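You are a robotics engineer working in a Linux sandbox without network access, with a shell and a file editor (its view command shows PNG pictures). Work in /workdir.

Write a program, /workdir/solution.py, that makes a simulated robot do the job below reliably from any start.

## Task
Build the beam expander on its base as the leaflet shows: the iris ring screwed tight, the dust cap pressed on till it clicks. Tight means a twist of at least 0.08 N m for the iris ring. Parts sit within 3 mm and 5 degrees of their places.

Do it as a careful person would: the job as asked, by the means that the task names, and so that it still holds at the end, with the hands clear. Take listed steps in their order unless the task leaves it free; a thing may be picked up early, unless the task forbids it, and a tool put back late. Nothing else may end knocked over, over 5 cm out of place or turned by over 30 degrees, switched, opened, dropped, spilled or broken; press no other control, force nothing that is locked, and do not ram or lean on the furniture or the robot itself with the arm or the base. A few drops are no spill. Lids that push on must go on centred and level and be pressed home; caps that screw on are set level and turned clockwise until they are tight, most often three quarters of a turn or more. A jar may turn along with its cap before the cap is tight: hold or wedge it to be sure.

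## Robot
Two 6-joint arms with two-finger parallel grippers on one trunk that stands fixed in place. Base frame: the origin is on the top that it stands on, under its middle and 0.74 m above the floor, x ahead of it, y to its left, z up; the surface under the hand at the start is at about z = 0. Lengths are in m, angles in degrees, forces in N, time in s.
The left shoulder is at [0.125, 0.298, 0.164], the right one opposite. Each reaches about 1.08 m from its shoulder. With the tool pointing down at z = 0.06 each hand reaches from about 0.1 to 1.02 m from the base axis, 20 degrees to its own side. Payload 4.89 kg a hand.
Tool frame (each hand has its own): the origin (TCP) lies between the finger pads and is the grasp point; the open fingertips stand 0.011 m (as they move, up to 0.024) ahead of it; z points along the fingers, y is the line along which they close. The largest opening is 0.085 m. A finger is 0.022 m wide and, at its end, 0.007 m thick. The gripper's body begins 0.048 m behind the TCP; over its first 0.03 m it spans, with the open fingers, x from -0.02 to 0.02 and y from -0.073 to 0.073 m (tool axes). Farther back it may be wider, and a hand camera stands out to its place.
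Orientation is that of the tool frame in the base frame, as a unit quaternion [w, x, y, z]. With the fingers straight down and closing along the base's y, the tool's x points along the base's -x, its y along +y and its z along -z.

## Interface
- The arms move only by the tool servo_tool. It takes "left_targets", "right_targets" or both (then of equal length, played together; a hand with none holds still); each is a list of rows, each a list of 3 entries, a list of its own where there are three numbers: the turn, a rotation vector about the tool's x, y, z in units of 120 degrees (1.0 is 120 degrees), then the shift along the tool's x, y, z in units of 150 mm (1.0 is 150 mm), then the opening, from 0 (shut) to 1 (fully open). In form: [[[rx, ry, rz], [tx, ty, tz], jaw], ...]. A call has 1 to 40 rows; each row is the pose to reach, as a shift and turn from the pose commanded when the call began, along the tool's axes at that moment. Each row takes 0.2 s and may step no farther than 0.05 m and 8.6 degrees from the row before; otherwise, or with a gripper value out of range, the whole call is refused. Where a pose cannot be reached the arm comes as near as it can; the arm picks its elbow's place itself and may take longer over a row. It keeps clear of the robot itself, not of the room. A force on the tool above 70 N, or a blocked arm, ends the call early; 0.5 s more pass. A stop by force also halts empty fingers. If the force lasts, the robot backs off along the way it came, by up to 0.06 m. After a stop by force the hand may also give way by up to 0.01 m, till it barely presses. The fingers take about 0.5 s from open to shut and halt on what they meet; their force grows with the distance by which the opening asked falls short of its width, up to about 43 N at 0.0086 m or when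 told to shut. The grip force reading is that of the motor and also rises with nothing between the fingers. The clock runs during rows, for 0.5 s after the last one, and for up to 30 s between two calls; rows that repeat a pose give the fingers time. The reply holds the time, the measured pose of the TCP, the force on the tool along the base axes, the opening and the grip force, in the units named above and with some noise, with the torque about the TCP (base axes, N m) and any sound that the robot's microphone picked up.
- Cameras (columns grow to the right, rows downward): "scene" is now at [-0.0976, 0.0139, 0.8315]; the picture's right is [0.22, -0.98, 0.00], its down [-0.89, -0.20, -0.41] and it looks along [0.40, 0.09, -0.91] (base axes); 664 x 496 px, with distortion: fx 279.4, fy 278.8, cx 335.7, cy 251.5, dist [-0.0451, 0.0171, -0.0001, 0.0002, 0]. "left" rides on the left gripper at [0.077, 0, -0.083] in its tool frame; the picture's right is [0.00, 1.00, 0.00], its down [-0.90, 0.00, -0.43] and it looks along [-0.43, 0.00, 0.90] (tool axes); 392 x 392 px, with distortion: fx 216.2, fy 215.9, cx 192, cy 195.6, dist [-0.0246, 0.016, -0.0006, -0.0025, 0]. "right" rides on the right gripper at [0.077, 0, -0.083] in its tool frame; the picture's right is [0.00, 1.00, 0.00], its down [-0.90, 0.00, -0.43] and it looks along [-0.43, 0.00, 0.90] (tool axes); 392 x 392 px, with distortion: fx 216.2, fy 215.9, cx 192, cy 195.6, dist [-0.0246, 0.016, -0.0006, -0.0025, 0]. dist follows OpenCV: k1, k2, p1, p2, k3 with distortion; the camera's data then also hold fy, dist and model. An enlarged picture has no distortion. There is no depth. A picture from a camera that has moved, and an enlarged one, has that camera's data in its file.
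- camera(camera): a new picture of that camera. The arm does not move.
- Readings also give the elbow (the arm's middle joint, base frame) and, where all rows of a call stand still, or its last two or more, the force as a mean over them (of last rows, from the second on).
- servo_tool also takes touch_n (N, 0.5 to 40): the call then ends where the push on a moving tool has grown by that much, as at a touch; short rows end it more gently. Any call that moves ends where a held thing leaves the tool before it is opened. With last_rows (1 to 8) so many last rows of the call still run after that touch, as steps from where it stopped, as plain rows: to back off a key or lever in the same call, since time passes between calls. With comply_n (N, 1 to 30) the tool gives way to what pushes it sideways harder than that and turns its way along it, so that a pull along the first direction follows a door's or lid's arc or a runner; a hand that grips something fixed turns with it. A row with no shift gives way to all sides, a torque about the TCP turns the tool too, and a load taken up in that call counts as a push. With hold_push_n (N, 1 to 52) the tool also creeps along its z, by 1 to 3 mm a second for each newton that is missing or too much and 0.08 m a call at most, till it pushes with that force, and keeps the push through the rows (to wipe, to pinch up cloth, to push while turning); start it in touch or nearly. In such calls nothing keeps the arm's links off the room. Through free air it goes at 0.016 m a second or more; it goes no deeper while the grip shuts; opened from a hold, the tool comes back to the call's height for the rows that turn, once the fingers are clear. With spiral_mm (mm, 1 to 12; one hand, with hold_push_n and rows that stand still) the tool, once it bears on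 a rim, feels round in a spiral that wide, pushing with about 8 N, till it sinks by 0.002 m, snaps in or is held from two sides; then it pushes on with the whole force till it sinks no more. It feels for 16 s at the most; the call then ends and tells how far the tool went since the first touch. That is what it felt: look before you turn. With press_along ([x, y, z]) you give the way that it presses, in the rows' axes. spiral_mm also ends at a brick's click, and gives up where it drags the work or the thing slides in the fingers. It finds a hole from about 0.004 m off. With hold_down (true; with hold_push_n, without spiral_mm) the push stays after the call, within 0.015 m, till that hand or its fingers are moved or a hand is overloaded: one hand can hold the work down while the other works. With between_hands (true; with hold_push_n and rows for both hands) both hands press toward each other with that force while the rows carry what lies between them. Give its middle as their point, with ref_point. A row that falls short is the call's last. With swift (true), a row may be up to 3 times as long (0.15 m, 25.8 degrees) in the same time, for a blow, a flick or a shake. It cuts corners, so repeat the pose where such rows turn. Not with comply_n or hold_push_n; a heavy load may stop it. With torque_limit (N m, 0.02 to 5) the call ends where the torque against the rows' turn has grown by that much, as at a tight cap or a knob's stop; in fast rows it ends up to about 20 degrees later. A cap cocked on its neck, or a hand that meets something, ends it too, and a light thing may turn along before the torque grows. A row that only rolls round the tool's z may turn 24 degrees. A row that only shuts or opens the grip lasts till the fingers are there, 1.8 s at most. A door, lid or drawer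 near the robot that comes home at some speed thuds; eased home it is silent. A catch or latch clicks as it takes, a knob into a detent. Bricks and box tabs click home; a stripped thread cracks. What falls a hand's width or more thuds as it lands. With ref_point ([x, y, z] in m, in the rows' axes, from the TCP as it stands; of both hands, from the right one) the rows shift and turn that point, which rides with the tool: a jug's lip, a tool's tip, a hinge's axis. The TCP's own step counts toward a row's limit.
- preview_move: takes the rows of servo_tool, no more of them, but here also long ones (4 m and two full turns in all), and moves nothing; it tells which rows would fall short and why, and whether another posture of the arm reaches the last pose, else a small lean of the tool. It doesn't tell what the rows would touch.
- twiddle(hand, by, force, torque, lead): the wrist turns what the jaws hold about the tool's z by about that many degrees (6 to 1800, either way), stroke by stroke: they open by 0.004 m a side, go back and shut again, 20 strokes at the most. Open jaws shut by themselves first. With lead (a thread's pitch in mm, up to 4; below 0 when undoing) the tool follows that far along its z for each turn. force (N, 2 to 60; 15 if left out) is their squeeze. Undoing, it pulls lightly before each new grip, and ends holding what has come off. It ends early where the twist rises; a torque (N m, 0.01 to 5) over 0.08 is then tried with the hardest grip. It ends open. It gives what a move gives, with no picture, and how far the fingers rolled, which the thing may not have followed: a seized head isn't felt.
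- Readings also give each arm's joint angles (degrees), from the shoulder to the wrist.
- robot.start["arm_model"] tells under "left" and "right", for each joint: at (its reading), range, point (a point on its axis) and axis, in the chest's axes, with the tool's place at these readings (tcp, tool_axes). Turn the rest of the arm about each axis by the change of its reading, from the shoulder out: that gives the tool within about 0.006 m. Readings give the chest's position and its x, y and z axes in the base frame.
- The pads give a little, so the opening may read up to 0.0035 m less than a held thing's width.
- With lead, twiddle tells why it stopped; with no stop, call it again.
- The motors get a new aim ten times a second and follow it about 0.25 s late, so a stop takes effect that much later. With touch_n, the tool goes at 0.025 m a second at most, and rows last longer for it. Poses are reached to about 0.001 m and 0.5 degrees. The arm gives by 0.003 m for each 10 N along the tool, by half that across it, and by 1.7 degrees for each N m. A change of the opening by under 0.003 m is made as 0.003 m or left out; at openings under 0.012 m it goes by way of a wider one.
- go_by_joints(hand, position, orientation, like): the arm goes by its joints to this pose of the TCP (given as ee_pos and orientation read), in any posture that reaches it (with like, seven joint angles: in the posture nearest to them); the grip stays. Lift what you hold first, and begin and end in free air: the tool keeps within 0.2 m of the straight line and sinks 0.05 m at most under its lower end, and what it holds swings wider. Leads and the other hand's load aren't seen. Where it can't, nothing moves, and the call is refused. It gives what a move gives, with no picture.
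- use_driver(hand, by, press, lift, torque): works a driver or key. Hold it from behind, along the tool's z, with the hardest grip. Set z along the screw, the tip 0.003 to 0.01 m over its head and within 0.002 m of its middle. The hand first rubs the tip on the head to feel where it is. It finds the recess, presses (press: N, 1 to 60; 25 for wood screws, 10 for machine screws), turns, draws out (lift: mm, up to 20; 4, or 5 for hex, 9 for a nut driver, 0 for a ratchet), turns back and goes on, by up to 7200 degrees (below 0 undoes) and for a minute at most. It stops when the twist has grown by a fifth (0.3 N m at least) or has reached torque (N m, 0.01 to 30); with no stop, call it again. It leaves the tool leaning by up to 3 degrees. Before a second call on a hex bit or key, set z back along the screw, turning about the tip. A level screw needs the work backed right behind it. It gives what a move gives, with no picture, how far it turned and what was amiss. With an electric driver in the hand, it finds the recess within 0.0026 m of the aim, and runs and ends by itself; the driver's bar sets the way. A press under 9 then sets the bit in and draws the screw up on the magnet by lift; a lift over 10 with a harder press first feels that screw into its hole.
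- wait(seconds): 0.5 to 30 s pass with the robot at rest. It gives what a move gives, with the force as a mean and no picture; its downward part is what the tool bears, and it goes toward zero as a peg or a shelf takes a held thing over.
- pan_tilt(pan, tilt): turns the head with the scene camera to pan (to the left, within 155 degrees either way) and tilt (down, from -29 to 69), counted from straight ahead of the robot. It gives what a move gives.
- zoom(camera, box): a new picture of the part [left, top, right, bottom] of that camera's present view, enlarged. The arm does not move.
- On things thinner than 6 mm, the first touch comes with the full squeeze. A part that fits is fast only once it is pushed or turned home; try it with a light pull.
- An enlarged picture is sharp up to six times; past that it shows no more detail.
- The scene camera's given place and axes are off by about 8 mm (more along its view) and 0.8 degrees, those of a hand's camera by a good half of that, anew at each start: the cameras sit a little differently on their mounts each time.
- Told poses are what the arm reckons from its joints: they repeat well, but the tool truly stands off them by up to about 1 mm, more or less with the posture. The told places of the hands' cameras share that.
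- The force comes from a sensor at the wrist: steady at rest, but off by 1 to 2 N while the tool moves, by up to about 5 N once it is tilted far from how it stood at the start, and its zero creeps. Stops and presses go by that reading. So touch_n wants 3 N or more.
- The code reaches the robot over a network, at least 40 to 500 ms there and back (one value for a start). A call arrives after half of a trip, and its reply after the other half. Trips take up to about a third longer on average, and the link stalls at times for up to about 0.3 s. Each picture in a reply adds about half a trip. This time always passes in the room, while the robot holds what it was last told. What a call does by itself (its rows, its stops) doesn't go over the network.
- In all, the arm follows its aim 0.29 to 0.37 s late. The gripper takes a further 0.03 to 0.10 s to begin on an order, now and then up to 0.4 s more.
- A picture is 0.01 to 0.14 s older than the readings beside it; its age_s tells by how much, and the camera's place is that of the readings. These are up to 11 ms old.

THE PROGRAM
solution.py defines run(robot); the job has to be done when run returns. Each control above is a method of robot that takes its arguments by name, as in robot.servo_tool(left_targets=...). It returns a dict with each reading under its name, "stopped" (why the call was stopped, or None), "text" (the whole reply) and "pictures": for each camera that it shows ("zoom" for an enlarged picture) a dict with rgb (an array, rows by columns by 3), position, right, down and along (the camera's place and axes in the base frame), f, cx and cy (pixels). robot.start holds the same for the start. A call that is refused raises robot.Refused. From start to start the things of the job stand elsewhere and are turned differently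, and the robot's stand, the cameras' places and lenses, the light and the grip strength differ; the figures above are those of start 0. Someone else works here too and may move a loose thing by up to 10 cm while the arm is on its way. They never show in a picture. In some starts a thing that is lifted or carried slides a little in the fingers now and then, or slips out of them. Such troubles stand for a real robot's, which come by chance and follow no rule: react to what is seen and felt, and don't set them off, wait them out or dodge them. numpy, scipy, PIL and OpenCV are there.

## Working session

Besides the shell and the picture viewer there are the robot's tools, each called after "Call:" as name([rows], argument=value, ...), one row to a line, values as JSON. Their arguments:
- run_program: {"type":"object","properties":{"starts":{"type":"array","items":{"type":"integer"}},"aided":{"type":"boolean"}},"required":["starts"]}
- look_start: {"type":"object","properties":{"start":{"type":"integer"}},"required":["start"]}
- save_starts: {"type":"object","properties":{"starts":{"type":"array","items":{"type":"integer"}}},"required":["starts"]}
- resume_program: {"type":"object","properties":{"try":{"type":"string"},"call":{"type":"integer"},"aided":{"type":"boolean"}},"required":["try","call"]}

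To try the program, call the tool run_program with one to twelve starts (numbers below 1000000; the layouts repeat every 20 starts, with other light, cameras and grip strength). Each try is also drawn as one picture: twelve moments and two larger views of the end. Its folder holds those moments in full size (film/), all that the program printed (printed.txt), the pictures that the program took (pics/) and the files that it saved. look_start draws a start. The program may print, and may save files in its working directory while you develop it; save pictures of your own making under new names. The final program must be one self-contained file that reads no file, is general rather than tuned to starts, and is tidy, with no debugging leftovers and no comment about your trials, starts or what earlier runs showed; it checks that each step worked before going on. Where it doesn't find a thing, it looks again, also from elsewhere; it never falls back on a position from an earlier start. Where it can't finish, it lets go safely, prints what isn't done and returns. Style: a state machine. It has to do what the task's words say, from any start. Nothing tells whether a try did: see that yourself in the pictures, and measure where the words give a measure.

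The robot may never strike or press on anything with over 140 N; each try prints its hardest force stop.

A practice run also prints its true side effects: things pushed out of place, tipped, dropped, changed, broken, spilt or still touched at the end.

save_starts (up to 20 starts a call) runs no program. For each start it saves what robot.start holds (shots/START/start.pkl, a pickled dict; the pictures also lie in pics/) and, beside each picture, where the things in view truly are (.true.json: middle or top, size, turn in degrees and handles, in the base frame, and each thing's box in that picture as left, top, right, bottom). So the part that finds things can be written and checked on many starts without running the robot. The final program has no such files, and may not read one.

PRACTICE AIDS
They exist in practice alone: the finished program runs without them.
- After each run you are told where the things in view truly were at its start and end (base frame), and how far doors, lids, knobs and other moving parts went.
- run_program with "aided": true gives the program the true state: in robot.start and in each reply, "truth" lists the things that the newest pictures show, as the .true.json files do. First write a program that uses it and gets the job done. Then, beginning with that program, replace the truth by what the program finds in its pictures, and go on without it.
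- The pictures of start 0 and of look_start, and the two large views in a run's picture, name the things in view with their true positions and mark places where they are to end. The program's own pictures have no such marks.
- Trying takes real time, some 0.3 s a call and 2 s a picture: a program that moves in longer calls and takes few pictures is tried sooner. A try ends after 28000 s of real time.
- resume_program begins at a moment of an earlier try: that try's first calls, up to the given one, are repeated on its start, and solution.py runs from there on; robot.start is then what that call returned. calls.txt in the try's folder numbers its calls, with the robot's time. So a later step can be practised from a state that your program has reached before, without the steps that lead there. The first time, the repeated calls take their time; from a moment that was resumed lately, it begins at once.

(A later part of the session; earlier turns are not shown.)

```bash
cd /workdir; ls; ls dev; wc -l dev/*.py; cat dev/mk.sh; cat dev/p00_head.py dev/p10_geom.py dev/p20_shapes.py
```

```text
dev
pics
runs
shots
solution.py
start0
dbg.py
e1.py
e2.py
e3.py
e4.py
e5.py
lib0.py
meas0.py
mk.sh
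mont.py
off.py
p00_head.py
p10_geom.py
p20_shapes.py
p30_vision.py
p40_arm.py
p50_bench.py
p60_calib.py
t1.py
t10.py
t2.py
t3.py
t4.py
t5.py
t6.py
t7.py
t8.py
t9.py
tail_dbg.py
x1.py
x2.py
x3.py
x4.py
x5.py
x6.py
   12 dev/dbg.py
   21 dev/e1.py
   38 dev/e2.py
   18 dev/e3.py
   29 dev/e4.py
   17 dev/e5.py
   37 dev/lib0.py
   45 dev/meas0.py
    9 dev/mont.py
    9 dev/off.py
   15 dev/p00_head.py
   80 dev/p10_geom.py
  184 dev/p20_shapes.py
  179 dev/p30_vision.py
  206 dev/p40_arm.py
  141 dev/p50_bench.py
   58 dev/p60_calib.py
   15 dev/t1.py
   15 dev/t10.py
   30 dev/t2.py
   35 dev/t3.py
    9 dev/t4.py
   10 dev/t5.py
   13 dev/t6.py
   17 dev/t7.py
   53 dev/t8.py
   40 dev/t9.py
   44 dev/tail_dbg.py
   17 dev/x1.py
   12 dev/x2.py
  215 dev/x3.py
   11 dev/x4.py
   18 dev/x5.py
   19 dev/x6.py
 1671 total
#!/bin/bash
# mk.sh extra files...   -> solution.py = p*.py + debug tail + extras
cd /workdir/dev; cat p[0-9]*.py tail_dbg.py "$@" > ../solution.py; python3 -m pyflakes ../solution.py 2>/dev/null | head; python3 -c "import ast;ast.parse(open('/workdir/solution.py').read())"
"""Build the beam expander that the leaflet shows.

Lengths are in mm and angles in degrees; poses are 4x4 matrices in the base frame.
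The head camera finds the parts roughly.  Each hand camera is calibrated on the base,
and then measures, by fitting the parts' edges, a part on the table, the same part
in the fingers and the place where it goes.  Touch tells when a part is home.
"""
import itertools
from dataclasses import dataclass, field

import cv2
import numpy as np
from scipy import ndimage
from scipy.optimize import least_squares
from scipy.spatial.transform import Rotation


# ---------------------------------------------------------------- geometry

X, Y, Z = np.eye(3)


def rot(axis, degrees):
    return Rotation.from_rotvec(np.multiply(axis, degrees), degrees=True).as_matrix()


def rotvec(R):
    return Rotation.from_matrix(R).as_rotvec(degrees=True)


def frame(p=(0, 0, 0), R=np.eye(3)):
    T = np.eye(4)
    T[:3, :3], T[:3, 3] = R, p
    return T


def upright(p, yaw=0.0):
    return frame(p, rot(Z, yaw))


def inverse(T):
    return frame(-T[:3, :3].T @ T[:3, 3], T[:3, :3].T)


def apply(T, points):
    return np.asarray(points, float) @ T[:3, :3].T + T[:3, 3]


def shifted(T, step):
    return frame(T[:3, 3] + step, T[:3, :3])


def nudged(T, twist, pivot=(0, 0, 0)):
    """T moved along and turned about its own axes; twist is shift, then turn about pivot."""
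    R = rot(twist[3:], 1)
    return T @ frame(twist[:3] + pivot - R @ pivot, R)


def unit(v):
    return v / np.maximum(np.linalg.norm(v, axis=-1, keepdims=True), 1e-9)


def wrap(angle, period=360.0):
    return (angle + period / 2) % period - period / 2


def heading(v):
    return np.degrees(np.arctan2(v[1], v[0]))


def yaw_of(T):
    return heading(T[:3, 0])


def lean_of(T):
    return np.degrees(np.arccos(np.clip(T[2, 2], -1, 1)))


def apart(A, B):
    """Level distance between two poses."""
    return np.linalg.norm(A[:2, 3] - B[:2, 3])


def turn_onto(a, b):
    """The smallest rotation that takes direction a to direction b."""
    return Rotation.align_vectors([b], [a])[0].as_matrix()


def pointing_down(p, yaw, tilt=0.0):
    """A tool pose.  At yaw 0 the camera looks along +x; tilt turns its view towards the nadir."""
    return frame(p, rot(Z, yaw) @ np.diag([-1.0, 1.0, -1.0]) @ rot(Y, tilt))


def tool_yaw(T):
    return heading(T[:3, 1]) - 90


# ---------------------------------------------------------------- part shapes

class Shape:
    """A part as solids less bores, with its edges.  It stands on z = 0, centred on the z axis."""

    def __init__(self, width, height, depth=None):
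        self.width, self.height, self.depth = width, height, depth or width
        self.solids, self.bores, self.walls = [], [], []
        self.points, self.tangents = np.zeros((0, 3)), np.zeros((0, 3))
        self.groups = np.zeros(0, int)

    def _edge(self, points, tangents):
        self.points = np.vstack([self.points, points])
        self.tangents = np.vstack([self.tangents, np.broadcast_to(tangents, points.shape)])
        self.groups = np.r_[self.groups, np.full(len(points), self.groups.max(initial=-1) + 1)]

    def _line(self, a, b):
        count = int(np.linalg.norm(b - a) / 1.5)
        self._edge(a + np.outer((np.arange(count) + 0.5) / count, b - a), unit(b - a))

    def turned(self, profile, at=(0, 0), bore=False, edges=None):
        """Add or bore out a body of revolution; profile lists (z, radius), edges those that show."""
        zs, rs = np.array(profile, float).T

        def inside(P):
            return np.hypot(P[..., 0] - at[0], P[..., 1] - at[1]) < np.interp(P[..., 2], zs, rs, 0, 0)

        (self.bores if bore else self.solids).append(inside)
        for z, r in profile if edges is None else [profile[i] for i in edges]:
            a = np.linspace(0, 2 * np.pi, int(np.clip(4 * r, 28, 80)), endpoint=False)
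            radial = np.c_[np.cos(a), np.sin(a), 0 * a]
            self._edge(radial * r + [*at, z], np.cross(Z, radial))
        if not bore:
            self.walls += [(np.array(at, float), r0, z0, z1)
                           for (z0, r0), (z1, r1) in zip(profile, profile[1:]) if r0 == r1]
        return self

    def squared(self, half, corner, z0, z1):
        """Add a square block with bevelled corners."""
        def inside(P):
            x, y = np.abs(P[..., 0]), np.abs(P[..., 1])
            return (np.maximum(x, y) < half) & (x + y < 2 * half - corner) & (P[..., 2] > z0) & (P[..., 2] < z1)

        self.solids.append(inside)
        for R in (rot(Z, a) for a in (0, 90, 180, 270)):
            ends = [R @ [half, s * (half - corner), 0] for s in (-1, 1)]
            for z in (z0, z1):
                self._line(ends[0] + z * Z, ends[1] + z * Z)
            for end in ends:
                self._line(end + z0 * Z, end + z1 * Z)
        return self

    def inside(self, P):
        found = np.any([solid(P) for solid in self.solids], axis=0)
        if self.bores and found.any():
            found[found] = ~np.any([bore(P[found]) for bore in self.bores], axis=0)
        return found

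    def hides(self, points, eye):
        """Which points, given like eye in this shape's frame, the shape hides from eye."""
        rays = unit(eye - points)
        low = np.array([-self.width / 2, -self.depth / 2, 0])
        with np.errstate(divide="ignore", invalid="ignore"):
            ends = np.array([low - points, self.height * Z - low - points]) / rays
        near, far = np.maximum(ends.min(0).max(1), 0.35), ends.max(0).min(1)
        hit = far > near
        steps = near[hit, None] + (far - near)[hit, None] * np.linspace(0, 1, 40) ** 1.5
        hit[hit] = self.inside(points[hit, None] + steps[..., None] * rays[hit, None]).any(1)
        return hit

    def outline(self, eye):
        """Points, tangents and group numbers of the edges and round walls' outlines that eye sees."""
        points, tangents, groups = [self.points], [self.tangents], [self.groups]
        for k, (at, r, z0, z1) in enumerate(self.walls):
            away = np.linalg.norm(eye[:2] - at)
            if away > 1.2 * r:
                zs = np.linspace(z0, z1, int(np.clip((z1 - z0) / 1.5, 2, 40)) + 2)[1:-1]
                for side in (-1, 1):
                    a = np.radians(heading(eye[:2] - at)) + side * np.arccos(r / away)
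                    points.append(np.outer(zs, Z) + [*(at + r * np.array([np.cos(a), np.sin(a)])), 0])
                    tangents.append(np.tile(Z, (len(zs), 1)))
                    groups.append(np.full(len(zs), -1 - k))
        points, tangents, groups = np.vstack(points), np.vstack(tangents), np.concatenate(groups)
        seen = ~self.hides(points, eye)
        return points[seen], tangents[seen], groups[seen]


class Assembly:
    """Several shapes, each at its pose, taken as one."""

    def __init__(self, members):
        self.members = members
        self.height = max(T[2, 3] + shape.height for shape, T in members)

    def hides(self, points, eye, but=None):
        hidden = np.zeros(len(points), bool)
        for k, (shape, T) in enumerate(self.members):
            if k != but:
                hidden[~hidden] = shape.hides(apply(inverse(T), points[~hidden]), apply(inverse(T), eye))
        return hidden

    def outline(self, eye):
        pieces = []
        for k, (shape, T) in enumerate(self.members):
            points, tangents, groups = shape.outline(apply(inverse(T), eye))
            points = apply(T, points)
            seen = ~self.hides(points, eye, but=k)
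            pieces.append((points[seen], tangents[seen] @ T[:3, :3].T, groups[seen]))
        return tuple(np.concatenate(column) for column in zip(*pieces))


def block(width, depth, height):
    shape = Shape(width, height, depth)
    shape.solids.append(lambda P: np.ones(P.shape[:-1], bool))
    return shape


def fingertip(opening):
    """How far the fingertips stand ahead of the TCP."""
    return np.sqrt(57.5 ** 2 - (opening / 2 - 5.5) ** 2) - 33


def fingers(opening):
    """What the fingers hide from the hand's camera, in the tool's frame."""
    tip, members = fingertip(opening), []
    for side in (-1, 1):
        for width, inner, outer, start, end in ((23, -0.4, 7.5, 38, -0.5), (16, 7, 14, 38, 5), (32, 0, 40, 60, 37)):
            members.append((block(width, outer - inner, start - end),
                            frame((0, side * (opening + inner + outer) / 2, tip - start))))
    return Assembly(members)


ROD_HOLES = [(15, 15), (-15, 15), (-15, -15), (15, -15)]


def base_shape():
    shape = Shape(110, 54).turned([(0, 55), (12, 55)], edges=[]).squared(20.25, 2, 12, 53.95)
    shape.walls = []
    for at in ROD_HOLES:
        shape.turned([(26, 3.13), (53.3, 3.13), (54, 3.85)], at, bore=True, edges=[1, 2])
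    return shape.turned([(49, 12.85), (53.2, 12.85), (54, 13.65)], bore=True)


def plate_shape(end_plate):
    shape = Shape(40.6, 19.7 if end_plate else 12.7).squared(20.22, 1.25, 0, 12.65)
    for at in ROD_HOLES:
        shape.turned([(0, 3.13), (12, 3.13), (12.7, 3.85)], at, bore=True, edges=[1, 2])
    if end_plate:
        shape.turned([(12.6, 12.87), (19.1, 12.87), (19.7, 12.27)], edges=[1, 2])
        return shape.turned([(0, 9.85), (19.7, 9.85)], bore=True)
    return shape.turned([(0, 10), (7.6, 10), (7.6, 12.85), (12, 12.85), (12.7, 13.55)], bore=True, edges=[1, 3, 4])


def cell_shape():
    shape = Shape(25.4, 14).turned([(0, 12), (0.7, 12.7), (13.2, 12.7), (14, 11.9)], edges=[1, 2, 3])
    return shape.turned([(11, 9.45), (14, 9.45)], bore=True, edges=[1])


def tube_shape(height):
    shape = Shape(30.5, height).turned([(0, 15), (0.25, 15.24), (height - 0.3, 15.24), (height, 14.94)], edges=[1, 2])
    return shape.turned([(0, 13.6), (0.6, 13), (height - 0.6, 13), (height, 13.6)], bore=True, edges=[1, 2, 3])


def iris_shape():
    shape = Shape(34, 21).turned([(0, 16.6), (14, 16.6)], edges=[])
    shape.walls = []
    shape.turned([(14, 13), (20, 13), (21, 12)])
    return shape.turned([(0, 3.7), (19.3, 3.7), (19.3, 10.4), (21, 10.4)], bore=True, edges=[1, 3])


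def cap_shape():
    return Shape(31.6, 13).turned([(0, 15.5), (0.3, 15.8), (12, 15.8), (13, 14.8)], edges=[1, 2, 3])


def rod_shape(low=0.0, high=125.0):
    """A rod, or the stretch of it between two heights."""
    profile = [(z, r) for z, r in [(0, 2.1), (0.9, 3), (124.1, 3), (125, 2.1)] if low <= z <= high]
    profile = [(low, 3)] * (low > 0) + profile + [(high, 3)] * (high < 125)
    return Shape(6, high).turned(profile, edges=[i for i, (z, _) in enumerate(profile) if z in (0.9, 124.1, 125)])


ROD_FOOT, ROD_HEAD = rod_shape(high=4), rod_shape(low=119)
```

```bash
cd /workdir; cat dev/p30_vision.py
```

```text
# ---------------------------------------------------------------- pictures and edge fitting

CAMERA_MOUNT = frame((77, 0, -82.7), np.array([Y, [-0.9026, 0, -0.4305], [-0.4305, 0, 0.9026]]).T)
CAMERA_MOUNT[:3, :3] = Rotation.from_matrix(CAMERA_MOUNT[:3, :3]).as_matrix()
GOOD_FIT = 0.45


def camera_pose(picture):
    axes = np.array([picture["right"], picture["down"], picture["along"]]).T
    return frame(1000 * np.array(picture["position"]), Rotation.from_matrix(axes).as_matrix())


class View:
    """An enlarged picture (a pinhole camera) with the true pose of its camera."""

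    def __init__(self, picture, camera, tool=None):
        self.rgb, self.camera, self.tool = picture["rgb"], camera, tool
        self.f, self.centre = picture["f"], np.array([picture["cx"], picture["cy"]])
        self.size = np.array(self.rgb.shape[1::-1])
        self.lifted = 255 * (self.rgb.astype(np.float32) / 255 + 0.01) ** 0.6
        self._slopes = {}

    def project(self, points):
        q = (points - self.camera[:3, 3]) @ self.camera[:3, :3]
        return self.centre + self.f * q[..., :2] / np.maximum(q[..., 2:], 1)

    def rays(self, pixels):
        d = (np.asarray(pixels, float) - self.centre) / self.f
        return unit(np.concatenate([d, np.ones_like(d[..., :1])], -1) @ self.camera[:3, :3].T)

    def at_height(self, pixels, z):
        d = self.rays(pixels)
        return self.camera[:3, 3] + d * (z - self.camera[2, 3]) / d[..., 2:]

    def scale(self, point):
        """Pixels per mm at a point."""
        return self.f / ((point - self.camera[:3, 3]) @ self.camera[:3, 2])

    def holds(self, pixels, margin=3):
        return np.all((pixels > margin) & (pixels < self.size - 1 - margin), axis=-1)

    def sample(self, image, pixels):
        flat = pixels.reshape(-1, 2).astype(np.float32)
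        rows = np.vstack([flat, np.zeros((-len(flat) % 1024, 2), np.float32)]).reshape(-1, 1024, 2)
        values = cv2.remap(image, rows, None, cv2.INTER_LINEAR)
        return values.reshape(-1, *image.shape[2:])[:len(flat)].reshape(pixels.shape[:-1] + image.shape[2:])

    def contrast(self, pixels, normals, blur):
        """How much of an edge runs across the normals at these pixels, from 0 to 1."""
        if blur not in self._slopes:
            smooth = cv2.GaussianBlur(self.lifted, (0, 0), blur)
            gx, gy = (cv2.Sobel(smooth, cv2.CV_32F, *order, scale=1 / 8) for order in ((1, 0), (0, 1)))
            tensor = np.dstack([(gx * gx).mean(2), (gx * gy).mean(2), (gy * gy).mean(2)])
            grain = np.sqrt(np.percentile(tensor[..., 0] + tensor[..., 2], 30))
            self._slopes[blur] = tensor, 3 * grain + 2 / blur
        tensor, soft = self._slopes[blur]
        t = self.sample(tensor, pixels)
        nx, ny = normals[..., 0], normals[..., 1]
        across = t[..., 0] * nx * nx + 2 * t[..., 1] * nx * ny + t[..., 2] * ny * ny
        along = t[..., 0] + t[..., 2] - across
        slope = np.sqrt(np.maximum(across - 2 * along, 0))
        return slope / (slope + soft)


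@dataclass
class Edges:
    """The edge points of a shape that a view shows, in the shape's frame."""
    view: View
    points: np.ndarray
    tangents: np.ndarray
    groups: np.ndarray

    def pixels(self, T):
        return self.view.project(apply(T, self.points))

    def normals(self, T):
        step = unit(self.view.project(apply(T, self.points + 0.1 * self.tangents)) - self.pixels(T))
        return np.c_[-step[:, 1], step[:, 0]]

    def find(self, T, reach):
        """For each point: the offset (px) of the nearest clear edge in the picture, its weight, the normal."""
        normals = self.normals(T)
        blur = 1.0 if reach < 4 else 1.6
        offsets = np.arange(-np.ceil(2.2 * reach), np.ceil(2.2 * reach) + 0.1, 0.5)
        line = self.pixels(T)[:, None] + offsets[:, None] * normals[:, None]
        side = (normals[:, ::-1] * [1, -1])[:, None]
        profile = np.mean([self.view.contrast(line + s * side, normals[:, None], blur) for s in (-1.5, 0, 1.5)], 0)
        before, here, after = profile[:, :-2], profile[:, 1:-1], profile[:, 2:]
        peaks = offsets[1:-1] + 0.25 * (after - before) / np.maximum(2 * here - before - after, 1e-6)
        worth = np.where((here > before) & (here >= after), here ** 2 * np.exp(-0.5 * (peaks / reach) ** 2), 0)
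        best = (np.arange(len(worth)), worth.argmax(1))
        return np.where(worth[best] > 0, peaks[best], 0), worth[best], normals


def visible_edges(view, shape, T, screens=()):
    """screens are (shape, pose) pairs that may stand between the camera and the shape."""
    eye = view.camera[:3, 3]
    points, tangents, groups = shape.outline(apply(inverse(T), eye))
    world = apply(T, points)
    seen = view.holds(view.project(world))
    for screen, S in screens:
        seen[seen] = ~screen.hides(apply(inverse(S), world[seen]), apply(inverse(S), eye))
    return Edges(view, points[seen], tangents[seen], groups[seen])


@dataclass
class Fit:
    pose: np.ndarray
    score: float = 0.0


def edge_score(edges, T):
    """The share of the points that lie on an edge of the picture."""
    if len(edges.points) < 12:
        return 0.0
    offsets, weights, _ = edges.find(T, 1.5)
    return float(np.mean((np.abs(offsets) < 1.3) * np.minimum(weights / 0.2, 1)))


def refine(views, shape, T, spread, screens=(), pivot=None, prior=None, reaches=(6, 4, 3, 2, 1.5, 1.2)):
    """Pull pose T onto the pictures' edges.

    spread is how far the pose may be from prior along and about its own axes (0 holds one fixed).
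    """
    pivot = shape.height * Z if pivot is None else np.array(pivot, float)
    prior = T if prior is None else prior
    spread = np.array(spread, float)
    free = np.flatnonzero(spread)
    for k, reach in enumerate(reaches):
        if k % 3 == 0:
            sets = [visible_edges(view, shape, T, screens) for view in views]
            if sum(len(edges.points) for edges in sets) < 12:
                return Fit(T)
            sets = [edges for edges in sets if len(edges.points)]
        for _ in range(2):
            gap = inverse(prior) @ T
            drift = np.r_[apply(gap, pivot) - pivot, rotvec(gap[:3, :3])][free]
            normal_matrix, pull = np.diag(spread[free] ** -2), -drift / spread[free] ** 2
            for edges in sets:
                offsets, weights, normals = edges.find(T, reach)
                here = edges.pixels(T)
                J = np.array([((edges.pixels(nudged(T, 0.01 * np.eye(6)[i], pivot)) - here) * normals).sum(1)
                              for i in free]).T / 0.01
                normal_matrix += J.T @ (J * weights[:, None]) / 4
                pull += J.T @ (offsets * weights) / 4
            twist = np.zeros(6)
            twist[free] = np.linalg.solve(normal_matrix, pull)
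            T = nudged(T, twist, pivot)
    counts = [len(edges.points) for edges in sets]
    return Fit(T, np.average([edge_score(edges, T) for edges in sets], weights=counts))


def search(view, shape, guesses, span, screens=(), keep=3):
    """The best few poses among the guesses, each slid by up to span in its own x and y."""
    found = []
    for T in guesses:
        edges = visible_edges(view, shape, T, screens)
        if len(edges.points) < 12:
            continue
        pick = slice(None, None, 1 + len(edges.points) // 160)
        here, normals = edges.pixels(T)[pick], edges.normals(T)[pick]
        slides = np.array([edges.pixels(nudged(T, step))[pick] - here for step in np.eye(6)[:2]])
        step = 3 / view.scale(T[:3, 3])
        ticks = step * np.arange(-np.ceil(span / step), np.ceil(span / step) + 1)
        grid = np.stack(np.meshgrid(ticks, ticks, indexing="ij"), -1)
        scores = view.contrast(here + np.tensordot(grid, slides, 1), normals, 1.6).mean(-1)
        for i, j in np.argwhere(scores == ndimage.maximum_filter(scores, 3)):
            found.append((scores[i, j], T, grid[i, j]))
    found.sort(key=lambda entry: -entry[0])
    return [T @ frame((*slide, 0)) for _, T, slide in found[:keep]]


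def locate(view, shape, guesses, span, spread, screens=(), pivot=None, prior=None):
    """Search near the guesses, refine the best poses and return the one that fits best."""
    fits = [refine([view], shape, T, spread, screens, pivot, prior)
            for T in search(view, shape, guesses, span, screens)]
    return max(fits, key=lambda fit: fit.score, default=Fit(guesses[0]))
```

```bash
cd /workdir; cat dev/p40_arm.py dev/p50_bench.py
```

```text
# ---------------------------------------------------------------- arms

FULL_OPENING = 85.0
SHOULDER_HEIGHT, UPPER_ARM, FOREARM, WRIST_OFFSET, WRIST_LINK, HAND_LENGTH = 164, 425, 392, 134, 100, 242
NEAREST_REACH, FARTHEST_REACH, ROLL_LIMIT = 268, 880, 166


class Trouble(Exception):
    """A step did not work out; the state machine decides what to try next."""


class Dropped(Trouble):
    """The part has left the fingers."""


def hand_spheres(opening):
    """The gripper and its camera as spheres (x, y, z, radius) in the tool's frame."""
    half, tip = opening / 2, fingertip(opening)
    side = [(6, half + 4, tip - 6, 6), (-6, half + 4, tip - 6, 6), (0, half + 6, tip - 22, 12),
            (0, half + 17, tip - 48, 17), (0, half / 2 + 42, -48, 17), (0, 58, -70, 18), (0, 22, -85, 25)]
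    middle = [(0, 0, -72, 26), (0, 0, -115, 42), (0, 0, -160, 44), (0, 0, -200, 44), (-40, 0, -103, 26),
              (79, 0, -100, 27), (52, 0, -112, 14)]
    return np.array(side + [(x, -y, z, r) for x, y, z, r in side] + middle, float)


class Hand:
    """One arm with its gripper and camera."""

    def __init__(self, robot, side):
        self.robot, self.side = robot, side
        self.inward = 1 if side == "right" else -1
        self.foot = 1000 * np.array([*robot.start["arm_model"][side]["point"][0][:2], 0])
        self.mount = CAMERA_MOUNT
        self.calibrated = self.parked = self.holding = False
        self.asked_opening = FULL_OPENING
        self._read(robot.start)
        self.aim = self.pose

    # Readings

    def _read(self, reply):
        w, x, y, z = reply[self.side + "_orientation"]
        self.pose = frame(1000 * np.array(reply[self.side + "_ee_pos"]), Rotation.from_quat([x, y, z, w]).as_matrix())
        self.opening = 1000 * reply[self.side + "_width"]
        self.force = np.array(reply[self.side + "_wrist_force"])
        self.moment = np.array(reply[self.side + "_moment"])
        self.stopped, self.text = reply["stopped"], reply["text"]

    def wait(self, seconds=0.5):
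        self._read(self.robot.wait(seconds=seconds))

    def look(self, point, radius):
        """An enlarged picture of what lies within radius of a point."""
        lens = self.robot.start["pictures"][self.side]
        q = apply(inverse(self.pose @ self.mount), point)
        size = np.array(lens["rgb"].shape[1::-1])
        half = np.clip(lens["f"] * radius * np.linalg.norm(q) / q[2] ** 2, size.min() / 12, size.min() / 2)
        middle = np.clip([lens["cx"], lens["cy"]] + lens["f"] * q[:2] / q[2], half, size - half)
        box = [int(v) for v in np.r_[middle - half, middle + half]]
        picture = self.robot.zoom(camera=self.side, box=box)["pictures"]["zoom"]
        tool = frame(self.pose[:3, 3], camera_pose(picture)[:3, :3] @ CAMERA_MOUNT[:3, :3].T)
        return View(picture, tool @ self.mount, tool)

    def screen(self):
        return fingers(self.opening), self.pose

    # Kinematics

    def posture(self, T):
        """The arm's joints (shoulder, elbow, three of the wrist), its heading and the last joint's angle."""
        wrist = T[:3, 3] - HAND_LENGTH * T[:3, 2]
        out = (wrist - self.foot) * [1, 1, 0]
        reach = max(np.linalg.norm(out), WRIST_OFFSET + 1)
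        bearing = heading(out) - self.inward * np.degrees(np.arcsin(WRIST_OFFSET / reach))
        ahead, left = rot(Z, bearing)[:, :2].T
        link = unit(np.cross(T[:3, 2], left))
        bend = wrist - WRIST_LINK * link
        first = bend - self.inward * WRIST_OFFSET * left
        shoulder = self.foot + SHOULDER_HEIGHT * Z
        span = np.clip(np.linalg.norm(first - shoulder), 100, UPPER_ARM + FOREARM - 1)
        along = (UPPER_ARM ** 2 - FOREARM ** 2 + span ** 2) / (2 * span)
        line = unit(first - shoulder)
        elbow = shoulder + along * line + np.sqrt(max(UPPER_ARM ** 2 - along ** 2, 0)) * np.cross(line, left)
        roll = np.degrees(np.arctan2(T[:3, 1] @ link, -T[:3, 0] @ link))
        return (shoulder + self.inward * WRIST_OFFSET * left, elbow, first, bend, wrist), bearing, roll

    def reaches(self, T):
        reach = np.linalg.norm(T[:2, 3] - self.foot[:2] - HAND_LENGTH * T[:2, 2])
        nearest = NEAREST_REACH - np.clip(T[2, 3] - 60, 0, 120) / 4
        return nearest < reach < FARTHEST_REACH and abs(self.posture(T)[2]) < ROLL_LIMIT

    def spheres(self, T, opening):
        """The hand and the arm as spheres in the base frame."""
        (shoulder, elbow, first, bend, wrist), _, _ = self.posture(T)
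        own = hand_spheres(opening)
        offset = shoulder - self.foot - SHOULDER_HEIGHT * Z
        links = [(wrist, bend, 3, 52), (bend, first, 4, 52), (first, elbow, 8, 48),
                 (elbow + offset, (elbow + offset + shoulder) / 2, 4, 62)]
        return np.vstack([np.c_[apply(T, own[:, :3]), own[:, 3]]]
                         + [np.c_[np.linspace(a, b, count), np.full(count, r)] for a, b, count, r in links])

    def path(self, A, B, step=40.0, turn=7.5, round_foot=False):
        """Poses from A to B, straight or round the arm's foot, turning the way that the last joint allows."""
        (_, from_bearing, from_roll), (_, to_bearing, to_roll) = self.posture(A), self.posture(B)
        swing = wrap(to_bearing) - wrap(from_bearing)
        spin = wrap(tool_yaw(B) - tool_yaw(A) - swing + to_roll - from_roll) + swing - to_roll + from_roll
        rest = rotvec(A[:3, :3].T @ rot(Z, -spin) @ B[:3, :3])
        a, b = A[:3, 3] - self.foot, B[:3, 3] - self.foot
        arc = wrap(heading(b) - heading(a) - swing) + swing if round_foot else 0.0
        b = rot(Z, -arc) @ b
        length = np.linalg.norm(b - a) + abs(np.radians(arc)) * max(np.linalg.norm(a[:2]), np.linalg.norm(b[:2]))
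        count = int(np.ceil(max(length / step, (abs(spin) + np.linalg.norm(rest)) / turn, 1)))
        shares = np.arange(1, count + 1) / count
        if count > 2 and step > 10:
            speeds = np.r_[0.3, 0.7, np.ones(count - 2), 0.7, 0.3]
            shares = np.cumsum(speeds) / speeds.sum()
        return [frame(self.foot + rot(Z, s * arc) @ (a + s * (b - a)), rot(Z, s * spin) @ A[:3, :3] @ rot(rest, s))
                for s in shares]

    # Motion

    def _rows(self, poses):
        steps = [inverse(self.aim) @ T for T in poses]
        jaw = float(np.clip(self.asked_opening / FULL_OPENING, 0, 1))
        return {self.side + "_targets": [[(rotvec(S[:3, :3]) / 120).tolist(), (S[:3, 3] / 150).tolist(), jaw]
                                         for S in steps]}

    def play(self, poses, **options):
        """Run through the poses.  Returns False if a touch or a twist ended the move early."""
        while poses:
            turned = [np.linalg.norm(rotvec(self.aim[:3, :3].T @ T[:3, :3])) > 165 for T in poses[:40]]
            count = turned.index(True) if any(turned) else len(turned)
            self._read(self.robot.servo_tool(**self._rows(poses[:count]), **options))
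            if self.holding and self.opening < self.asked_opening + 1.2:
                self.aim, self.holding = self.pose, False
                raise Dropped("the part slipped out of the fingers")
            if self.stopped:
                self.aim = self.pose
                return False
            goal, poses = poses[count - 1], poses[count:]
            self._track(goal, options)
        return True

    def _track(self, goal, options):
        """The rows count from the commanded pose, which is not told: follow it through the readings' scatter."""
        if "hold_push_n" in options or "comply_n" in options:
            self.aim = self.pose
        elif "touch_n" in options:
            self.aim = goal
        else:
            gap = inverse(goal) @ self.pose
            self.aim = nudged(goal, np.clip(np.r_[gap[:3, 3], rotvec(gap[:3, :3])], -1, 1) * np.repeat([0.3, 0.1], 3))

    def go(self, *goals, step=40.0, round_foot=False):
        """Move freely through the goals and come to rest at the last."""
        poses = []
        for start, goal in zip((self.aim,) + goals, goals):
            poses += self.path(start, goal, step, round_foot=round_foot)
        self.parked = False
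        if not self.play(poses + poses[-1:]):
            raise Trouble(f"the {self.side} arm was stopped: {self.stopped}")
        gap = inverse(goals[-1]) @ self.pose
        if np.linalg.norm(gap[:3, 3]) > 5 or np.linalg.norm(rotvec(gap[:3, :3])) > 3:
            raise Trouble(f"the {self.side} arm fell short of its goal")

    def feel(self, *legs, force=5.0):
        """Move along (goal, mm a row) legs till the push has grown by force.  Returns True if it did."""
        poses, start = [], self.aim
        for goal, step in legs:
            poses += self.path(start, goal, step)
            start = goal
        return not self.play(poses, touch_n=force)

    def set_opening(self, opening):
        self.asked_opening = opening
        self.play([self.aim] * 2)

    def grip(self, width, squeeze=4.5):
        """Shut on something this wide.  Returns whether it is there."""
        self.set_opening(width - squeeze)
        self.holding = -min(2.5, squeeze - 1.5) < self.opening - width < 1.5
        return self.holding

    def release(self, opening):
        self.holding = False
        self.set_opening(opening)

    def park(self, height=430.0):
        """Swing the arm back over its own side, out of the other arm's way and of the head camera's view."""
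        if self.parked:
            return
        here = self.aim[:3, 3]
        out = unit((here - self.foot) * [1, 1, 0])
        raised = frame(np.r_[here[:2], max(here[2], 330)], self.aim[:3, :3])
        front = pointing_down(self.foot + 400 * out + height * Z, heading(out))
        back = pointing_down(self.foot + rot(Z, -self.inward * 125) @ (400 * X) + height * Z, -self.inward * 125)
        self.go(raised, front)
        self.go(back, step=46, round_foot=True)
        self.parked = True

    def unpark(self, height=430.0):
        if self.parked:
            bearing = self.inward * 35
            self.go(pointing_down(self.foot + rot(Z, bearing) @ (400 * X) + height * Z, bearing), step=46, round_foot=True)


# ---------------------------------------------------------------- the kit and the bench

@dataclass(frozen=True, eq=False)
class Kind:
    """A sort of part and the way it is held."""
    name: str
    shape: Shape
    tips: tuple           # where the fingertips come to be: aside from its axis, above its underside
    entry: float          # how far above its seat it first meets what guides it
    tilt: float = 0.0     # the tool's lean
    span: float = None    # the width between the pads, if not the part's own
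    square: bool = False

    @property
    def width(self):
        return self.span or self.shape.width

    @property
    def radius(self):
        return self.shape.width * (0.68 if self.square else 0.5)

    def grasp(self, yaw=0.0):
        """The tool's pose in the part's frame."""
        tips = pointing_down(rot(Z, yaw) @ [self.tips[0], 0, self.tips[1]], yaw, self.tilt)
        return tips @ frame(-fingertip(self.width) * Z)


BASE = Kind("base", base_shape(), (0, 0), 0)
GREEN = Kind("green lens cell", cell_shape(), (0, 6), 5)
GOLD = Kind("gold waveplate cell", cell_shape(), (0, 9.5), 5)
PURPLE = Kind("purple lens cell", cell_shape(), (0, 6.5), 5)
SHORT_TUBE = Kind("short lens tube", tube_shape(15), (0, 5), 10)
LONG_TUBE = Kind("long lens tube", tube_shape(30), (0, 22), 10)
ROD = Kind("cage rod", rod_shape(), (0, 97), 28)
RED = Kind("red cage plate", plate_shape(False), (2, 9.5), 82, tilt=43, square=True)
BLUE = Kind("blue cage plate", plate_shape(False), (0, 2.5), 40, square=True)
SILVER = Kind("silver end plate", plate_shape(True), (0, 2.5), 12, square=True)
IRIS = Kind("iris ring", iris_shape(), (0, 4), 7)
CAP = Kind("dust cap", cap_shape(), (0, 3), 7)

# The leaflet's steps: what goes on, and where its underside sits on the base.
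STEPS = [(GREEN, (0, 0, 49)), (SHORT_TUBE, (0, 0, 54)), *[(ROD, (*at, 26)) for at in ROD_HOLES],
         (RED, (0, 0, 69)), (GOLD, (0, 0, 76.7)), (LONG_TUBE, (0, 0, 81.7)), (BLUE, (0, 0, 111.7)),
         (PURPLE, (0, 0, 119.4)), (SHORT_TUBE, (0, 0, 124.4)), (SILVER, (0, 0, 139.4)),
         (IRIS, (0, 0, 152.1)), (CAP, (0, 0, 166.1))]

MAST = (0, 0, 48, 1000)


@dataclass(eq=False)
class Part:
    kind: Kind
    pose: np.ndarray

    def middle(self):
        return apply(self.pose, self.kind.shape.height / 2 * Z)

    def spine(self):
        """The part as spheres along its axis."""
        height, radius = self.kind.shape.height, self.kind.radius
        count = int(np.ceil(height / max(radius, 10)))
        return np.c_[apply(self.pose, np.outer((np.arange(count) + 0.5) / count * height, Z)), np.full(count, radius)]

    def posts(self):
        height = self.kind.shape.height
        if lean_of(self.pose) < 10:
            return [(*self.middle()[:2], self.kind.radius, self.pose[2, 3] + height)]
        return [(x, y, r + 2, z + r) for x, y, z, r in self.spine()]


class Bench:
    """What stands on the table.  Obstacles are posts: (x, y, radius, top)."""

    def __init__(self, hands):
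        self.hands = hands
        self.base = None
        self.loose, self.built, self.fixtures = [], [], []

    def tower(self):
        """The base with what has been built on it, in the base's own frame."""
        return Assembly([(BASE.shape, np.eye(4))] + [(part.kind.shape, part.pose) for part in self.built])

    def posts(self, but=None):
        posts = [MAST, *self.fixtures] + [(*hand.foot[:2], 85, 240) for hand in self.hands]
        for part in self.loose:
            posts += part.posts() if part is not but else []
        if self.base is not None and but is not BASE:
            x, y = self.base[:2, 3]
            posts += [(x, y, 56, 44), (x, y, 29, 54)]
            for part in self.built:
                posts += Part(part.kind, self.base @ part.pose).posts()
        return np.array(posts, float)

    def room(self, hand, poses, opening, load=None, but=None):
        """The least gap between anything and the arm (with a load, posed in the tool's frame) at these poses."""
        spheres = [hand.spheres(T, opening) for T in poses]
        if load:
            spheres += [Part(load.kind, T @ load.pose).spine() for T in poses]
        spheres, posts = np.vstack(spheres), self.posts(but)
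        aside = np.linalg.norm(spheres[:, None, :2] - posts[:, :2], axis=2) - posts[:, 2]
        above = spheres[:, 2:3] - posts[:, 3]
        gaps = np.where((aside > 0) & (above > 0), np.hypot(aside, above), np.maximum(aside, above)).min(1)
        other = next(h for h in self.hands if h is not hand)
        theirs = other.spheres(other.pose, FULL_OPENING)
        between = (np.linalg.norm(spheres[:, None, :3] - theirs[:, :3], axis=2) - theirs[:, 3]).min(1) - 15
        return (np.minimum(gaps, between) - spheres[:, 3]).min()

    def travel(self, hand, goal, load=None, margin=14.0):
        """Go up, across and down to the goal, by the lowest way that is clear."""
        start, ways = hand.aim, []
        for height in np.arange(max(start[2, 3], goal[2, 3]), 480, 20):
            up, over = (shifted(T, (height - T[2, 3]) * Z) for T in (start, goal))
            for round_foot in (False, True):
                poses = [up] + hand.path(up, over, 25, 12, round_foot)
                if all(hand.reaches(T) for T in poses[1:]):
                    ways.append((self.room(hand, poses, hand.asked_opening, load), up, over, round_foot))
                    if ways[-1][0] > margin:
                        break
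            if ways and ways[-1][0] > margin:
                break
        room, up, over, round_foot = max(ways, key=lambda way: way[0], default=(0, None, None, None))
        if room <= 0:
            raise Trouble(f"the {hand.side} arm has no clear way")
        goals = [T for T, before in ((up, start), (over, up), (goal, over)) if not np.allclose(T, before, atol=1e-3)]
        hand.go(*goals or [goal], step=30 if load else 42, round_foot=round_foot)

    def best(self, hand, options, opening, but=None, enough=20.0):
        """Of several options (each a list of tool poses) the roomiest and handiest one, with its rating."""
        rated = [(-np.inf, None)]
        for poses in options:
            if all(hand.reaches(T) for T in poses):
                roll = max(abs(hand.posture(T)[2]) for T in poses)
                rated.append((min(self.room(hand, poses, opening, but=but), enough) - roll / 60, poses))
        return max(rated, key=lambda entry: entry[0])


def facing(point, spot, yaw, tilt=0.0):
    """The tool pose that has the point at a spot of the tool's frame."""
    return pointing_down(point, yaw, tilt) @ frame(-np.array(spot, float))
```

```bash
cd /workdir; cat dev/p60_calib.py dev/tail_dbg.py dev/x1.py dev/x4.py dev/x6.py dev/off.py dev/mont.py dev/t7.py
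```

```text
# ---------------------------------------------------------------- hand camera calibration

# Where the top of the base is put in the tool's frame, the tool's turn and its tilt.
CALIBRATION_VIEWS = [((40, 0, 130), 0, 0), ((0, 0, 60), 0, 0), ((70, 0, 70), 0, 0), ((30, 60, 90), 0, 0),
                     ((30, -60, 90), 0, 0), ((20, 0, 60), -80, 0), ((0, 0, 60), -40, 30), ((30, 0, 70), 0, -12),
                     ((0, 0, 60), 40, 30), ((20, 0, 60), 80, 0), ((50, 0, 60), 160, 0), ((50, 0, 60), -160, 0)]


def adjust_mount(sightings, base):
    """The base's pose and the camera's mount that best explain edges seen from several tool poses."""
    def unpack(x):
        return upright(base[:3, 3] + x[:3], yaw_of(base) + x[3]), nudged(CAMERA_MOUNT, x[4:])

    def misfit(x):
        pose, mount = unpack(x)
        terms = [x[4:] / np.repeat([6, 1], 3), [pose[2, 3] / 0.5]]
        for edges, pixels, normals, weights in sightings:
            edges.view.camera = edges.view.tool @ mount
            off = ((edges.pixels(pose) - pixels) * normals).sum(1) / edges.view.scale(base[:3, 3]) / 0.15
            terms.append(np.sign(off) * np.sqrt(2 * (np.hypot(1, off) - 1) * weights * 3 / len(off)))
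        return np.concatenate(terms)

    return unpack(least_squares(misfit, np.zeros(10)).x)


def calibrate(bench, hand):
    """Find how the hand's camera sits on its mount, and with that where the base stands."""
    shape, sightings = BASE.shape, []

    def viewpoints(yaw):
        top = apply(bench.base, shape.height * Z)
        poses = [facing(top, spot, yaw + turn, tilt) for spot, turn, tilt in CALIBRATION_VIEWS]
        return [T if hand.reaches(T) and bench.room(hand, [T], FULL_OPENING) > 15 else None for T in poses]

    natural = heading(bench.base[:3, 3] - hand.foot)
    yaw = max(natural + np.array([0, -30, 30, -60, 60, -90, 90, -120, 120]),
              key=lambda yaw: sum(T is not None for T in viewpoints(yaw)[:10]))
    for index in range(len(CALIBRATION_VIEWS)):
        T = viewpoints(yaw)[index]
        if T is None or len(sightings) == 10:
            continue
        bench.travel(hand, T)
        view = hand.look(apply(bench.base, 48 * Z), 38 if sightings else 60)
        turns = (0,) if sightings else np.arange(0, 90, 6)
        guesses = [bench.base @ upright((0, 0, 0), turn) for turn in turns]
        fit = locate(view, shape, guesses, 12 if sightings else 30, (6, 6, 8, 1, 1, 4), [hand.screen()])
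        fit = refine([view], shape, fit.pose, (6, 6, 8, 1, 1, 4), [hand.screen()])
        if fit.score < GOOD_FIT:
            continue
        edges = visible_edges(view, shape, fit.pose, [hand.screen()])
        offsets, weights, normals = edges.find(fit.pose, 1.2)
        sightings.append((edges, edges.pixels(fit.pose) + offsets[:, None] * normals, normals, weights))
        bench.base, hand.mount = adjust_mount(sightings, upright(fit.pose[:3, 3] * [1, 1, 0], yaw_of(fit.pose)))
    if len(sightings) < 6:
        raise Trouble(f"the {hand.side} camera saw the base too seldom")
    hand.calibrated = True


# ======== development only
import pickle as _pk, time as _tm, os as _os
np.set_printoptions(suppress=True, precision=2, linewidth=200)
LOG = []; CALLS = [0]; OVER = []
def _overlay(view, shape, T, screens, text):
    im = (255 * (view.rgb / 255.) ** 0.65).astype(np.uint8).copy()
    k = 392 / im.shape[0]
    im = cv2.resize(im, None, fx=k, fy=k, interpolation=cv2.INTER_AREA) if k != 1 else im
    e = visible_edges(view, shape, T, screens)
    if len(e.points):
        off, w, n = e.find(T, 1.5)
        for u, o, ww in zip(e.pixels(T) * k, off, w):
            cv2.circle(im, (int(u[0] * 8), int(u[1] * 8)), 7, (0, 255, 0) if abs(o) < 1.3 and ww > .1 else (255, 0, 0), -1, cv2.LINE_AA, 3)
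    cv2.putText(im, text, (3, 14), 0, .45, (255, 255, 0), 1, cv2.LINE_AA)
    return im[:, :392] if im.shape[1] == 392 else im[:, (im.shape[1] - 392) // 2:][:, :392]
def note(text, view, shape, fit, screens=()):
    OVER.append(_overlay(view, shape, fit.pose, screens, f"{len(OVER)} {text} {fit.score:.2f}"))
def flush():
    for k in range(0, len(OVER), 20):
        ims = OVER[k:k + 20]; ims = ims + [0 * ims[0]] * (-len(ims) % 5)
        cv2.imwrite(f"over{k // 20}.jpg", np.vstack([np.hstack(ims[i:i + 5]) for i in range(0, len(ims), 5)])[..., ::-1], [1, 90])
    _pk.dump(LOG, open("log.pkl", "wb"))
class Spy:
    def __init__(s, robot):
        s._r = robot; s.start = robot.start; s.Refused = robot.Refused; s.truth = robot.start.get("truth"); s.t = robot.start.get("t", 0); s.last = robot.start
    def __getattr__(s, name):
        f = getattr(s._r, name)
        def call(**kw):
            r = f(**kw); CALLS[0] += 1
            if r.get("truth") is not None: s.truth = r["truth"]
            if "t" in r: s.t = r["t"]
            if "left_ee_pos" in r: s.last = r
            return r
        return call
_look = Hand.look
def look(self, point, radius):
    v = _look(self, point, radius)
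    LOG.append(dict(call=CALLS[0], side=self.side, rgb=v.rgb, f=v.f, centre=v.centre, camera=v.camera.copy(), tool=v.tool, opening=self.opening, truth=self.robot.truth))
    return v
Hand.look = look
def say(hand, tag):
    print(f"[{CALLS[0]} t{hand.robot.t:.0f}] {tag}: p", hand.pose[:3, 3], "F", hand.force, "M", hand.moment, f"w {hand.opening:.1f}", (hand.stopped or "")[:70])

KINDS = {k.name: k for k, _ in STEPS}
def bench_from_truth(robot, hands):
    bench = Bench(hands)
    rods = []
    for t in robot.start["truth"]["things"] if isinstance(robot.start["truth"], dict) else robot.start["truth"]:
        c = 1000 * np.array(t["centre"])
        T = upright((c[0], c[1], 1000 * t["foot_top_z"][0]), t["yaw"])
        if t["name"].startswith("fibre"): bench.base = T
        elif t["name"] in KINDS:
            bench.loose.append(Part(KINDS[t["name"]], T))
            if t["name"] == "cage rod": rods.append(c)
    rods = np.array(rods); d = unit(rods[-1] - rods[0])
    bench.fixtures += [(*(rods.mean(0) + s * d)[:2], 22, 27) for s in np.linspace(-54, 54, 7)]
    for v in np.linspace(0, 1, 6):
        bench.fixtures += [(LEAF_X + 134 * v, y, 18, 265 * v + 25) for y in np.arange(LEAF_Y - 210, LEAF_Y + 211, 30)]
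    return bench
def run(robot):
    robot = Spy(robot)
    bench, k0 = restore(robot, "/workdir/runs/020_start18/state11.pkl"); hands = bench.hands
    bench.loose.append(Part(SHORT_TUBE, upright((283, 416, 0))))
    try:
        for k in range(11, 13): do_step(bench, k)
        do_step(bench, 13, place_iris)
    except Dropped:
        print([h.text for h in bench.hands if not h.parked])
    finally:
        flush()
def run(robot):
    robot = Spy(robot)
    hands = [Hand(robot, "right"), Hand(robot, "left")]
    for h in hands: h.park()
    r = robot.pan_tilt(pan=0, tilt=62)
    whole = robot.camera(camera="scene")
    lens = whole["pictures"]["scene"]
    C = camera_pose(lens)
    P = np.array([[x, y, 0] for x in (-40, 720) for y in (-640, 640)], float)
    q = apply(inverse(C), P); uv = [lens["cx"], lens["cy"]] + lens["f"] * q[:, :2] / q[:, 2:]
    lo, hi = np.maximum(uv.min(0), 0), np.minimum(uv.max(0), lens["rgb"].shape[1::-1])
    size = np.array(lens["rgb"].shape[1::-1]) / 5
    n = np.ceil((hi - lo - 6) / (size - 6)).astype(int)
    tiles = []
    for u in np.linspace(lo[0], hi[0] - size[0], n[0]):
        for v in np.linspace(lo[1], hi[1] - size[1], n[1]):
            tiles.append(robot.zoom(camera="scene", box=[int(u), int(v), int(u + size[0]), int(v + size[1])])["pictures"]["zoom"])
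    _pk.dump(dict(tiles=tiles, whole=lens, truth=whole["truth"]), open("tiles.pkl", "wb"))
    print(n, list(r["pictures"]), C[:3, 3])
import pickle, json, glob
def load_code(*extra):
    g = {}
    exec(''.join(open(f).read() for f in sorted(glob.glob('/workdir/dev/p[0-9]*.py')) + ['/workdir/dev/tail_dbg.py'] + list(extra)), g)
    return g
class Fake:
    def __init__(s, k):
        s.start = pickle.load(open(f'/workdir/shots/{k}/start.pkl', 'rb'))
        s.start['truth'] = json.load(open(f'/workdir/shots/{k}/pics/000_scene.true.json'))['things']
import sys,pickle,numpy as np,cv2
def mont(ims,cols,out,scale=1,gamma=1.0):
    h=max(i.shape[0] for i in ims); w=max(i.shape[1] for i in ims)
    rows=(len(ims)+cols-1)//cols
    W=np.zeros((rows*h,cols*w,3),np.uint8)
    for k,i in enumerate(ims): W[(k//cols)*h:(k//cols)*h+i.shape[0],(k%cols)*w:(k%cols)*w+i.shape[1]]=i
    if gamma!=1: W=(255*(W/255.)**gamma).astype(np.uint8)
    if scale!=1: W=cv2.resize(W,None,fx=scale,fy=scale,interpolation=cv2.INTER_CUBIC if scale>1 else cv2.INTER_AREA)
    cv2.imwrite(out,W[...,::-1])
from off import *
import sys
from mont import mont
globals().update(load_code('x1.py','x3.py'))
def views(run):
    L=pickle.load(open(f'/workdir/runs/{run}/log.pkl','rb'))
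    for l in L:
        l['view']=View(dict(rgb=l['rgb'],f=l['f'],cx=l['centre'][0],cy=l['centre'][1]),l['camera'],l['tool'])
    return L
if __name__=='__main__':
  L=views('012_start3')
  names=list(dict.fromkeys(l['kind'] for l in L))
  print([(n,sum(l['kind']==n for l in L)) for n in names])
  def pick(n,idx): 
    V=[l for l in L if l['kind']==n]; return [V[i]['rgb'] for i in idx if -len(V)<=i<len(V)]
  mont(pick('gold waveplate cell',[0,1,-1])+pick('long lens tube',[0,1,-1])+pick('red cage plate',[0,1,-1]),3,'/workdir/pics/a.png',1.5,0.7)
  mont(pick('silver end plate',[0,1,-1])+pick('iris ring',[0,1,-1])+pick('dust cap',[0,1,-1]),3,'/workdir/pics/b.png',1.5,0.8)
```

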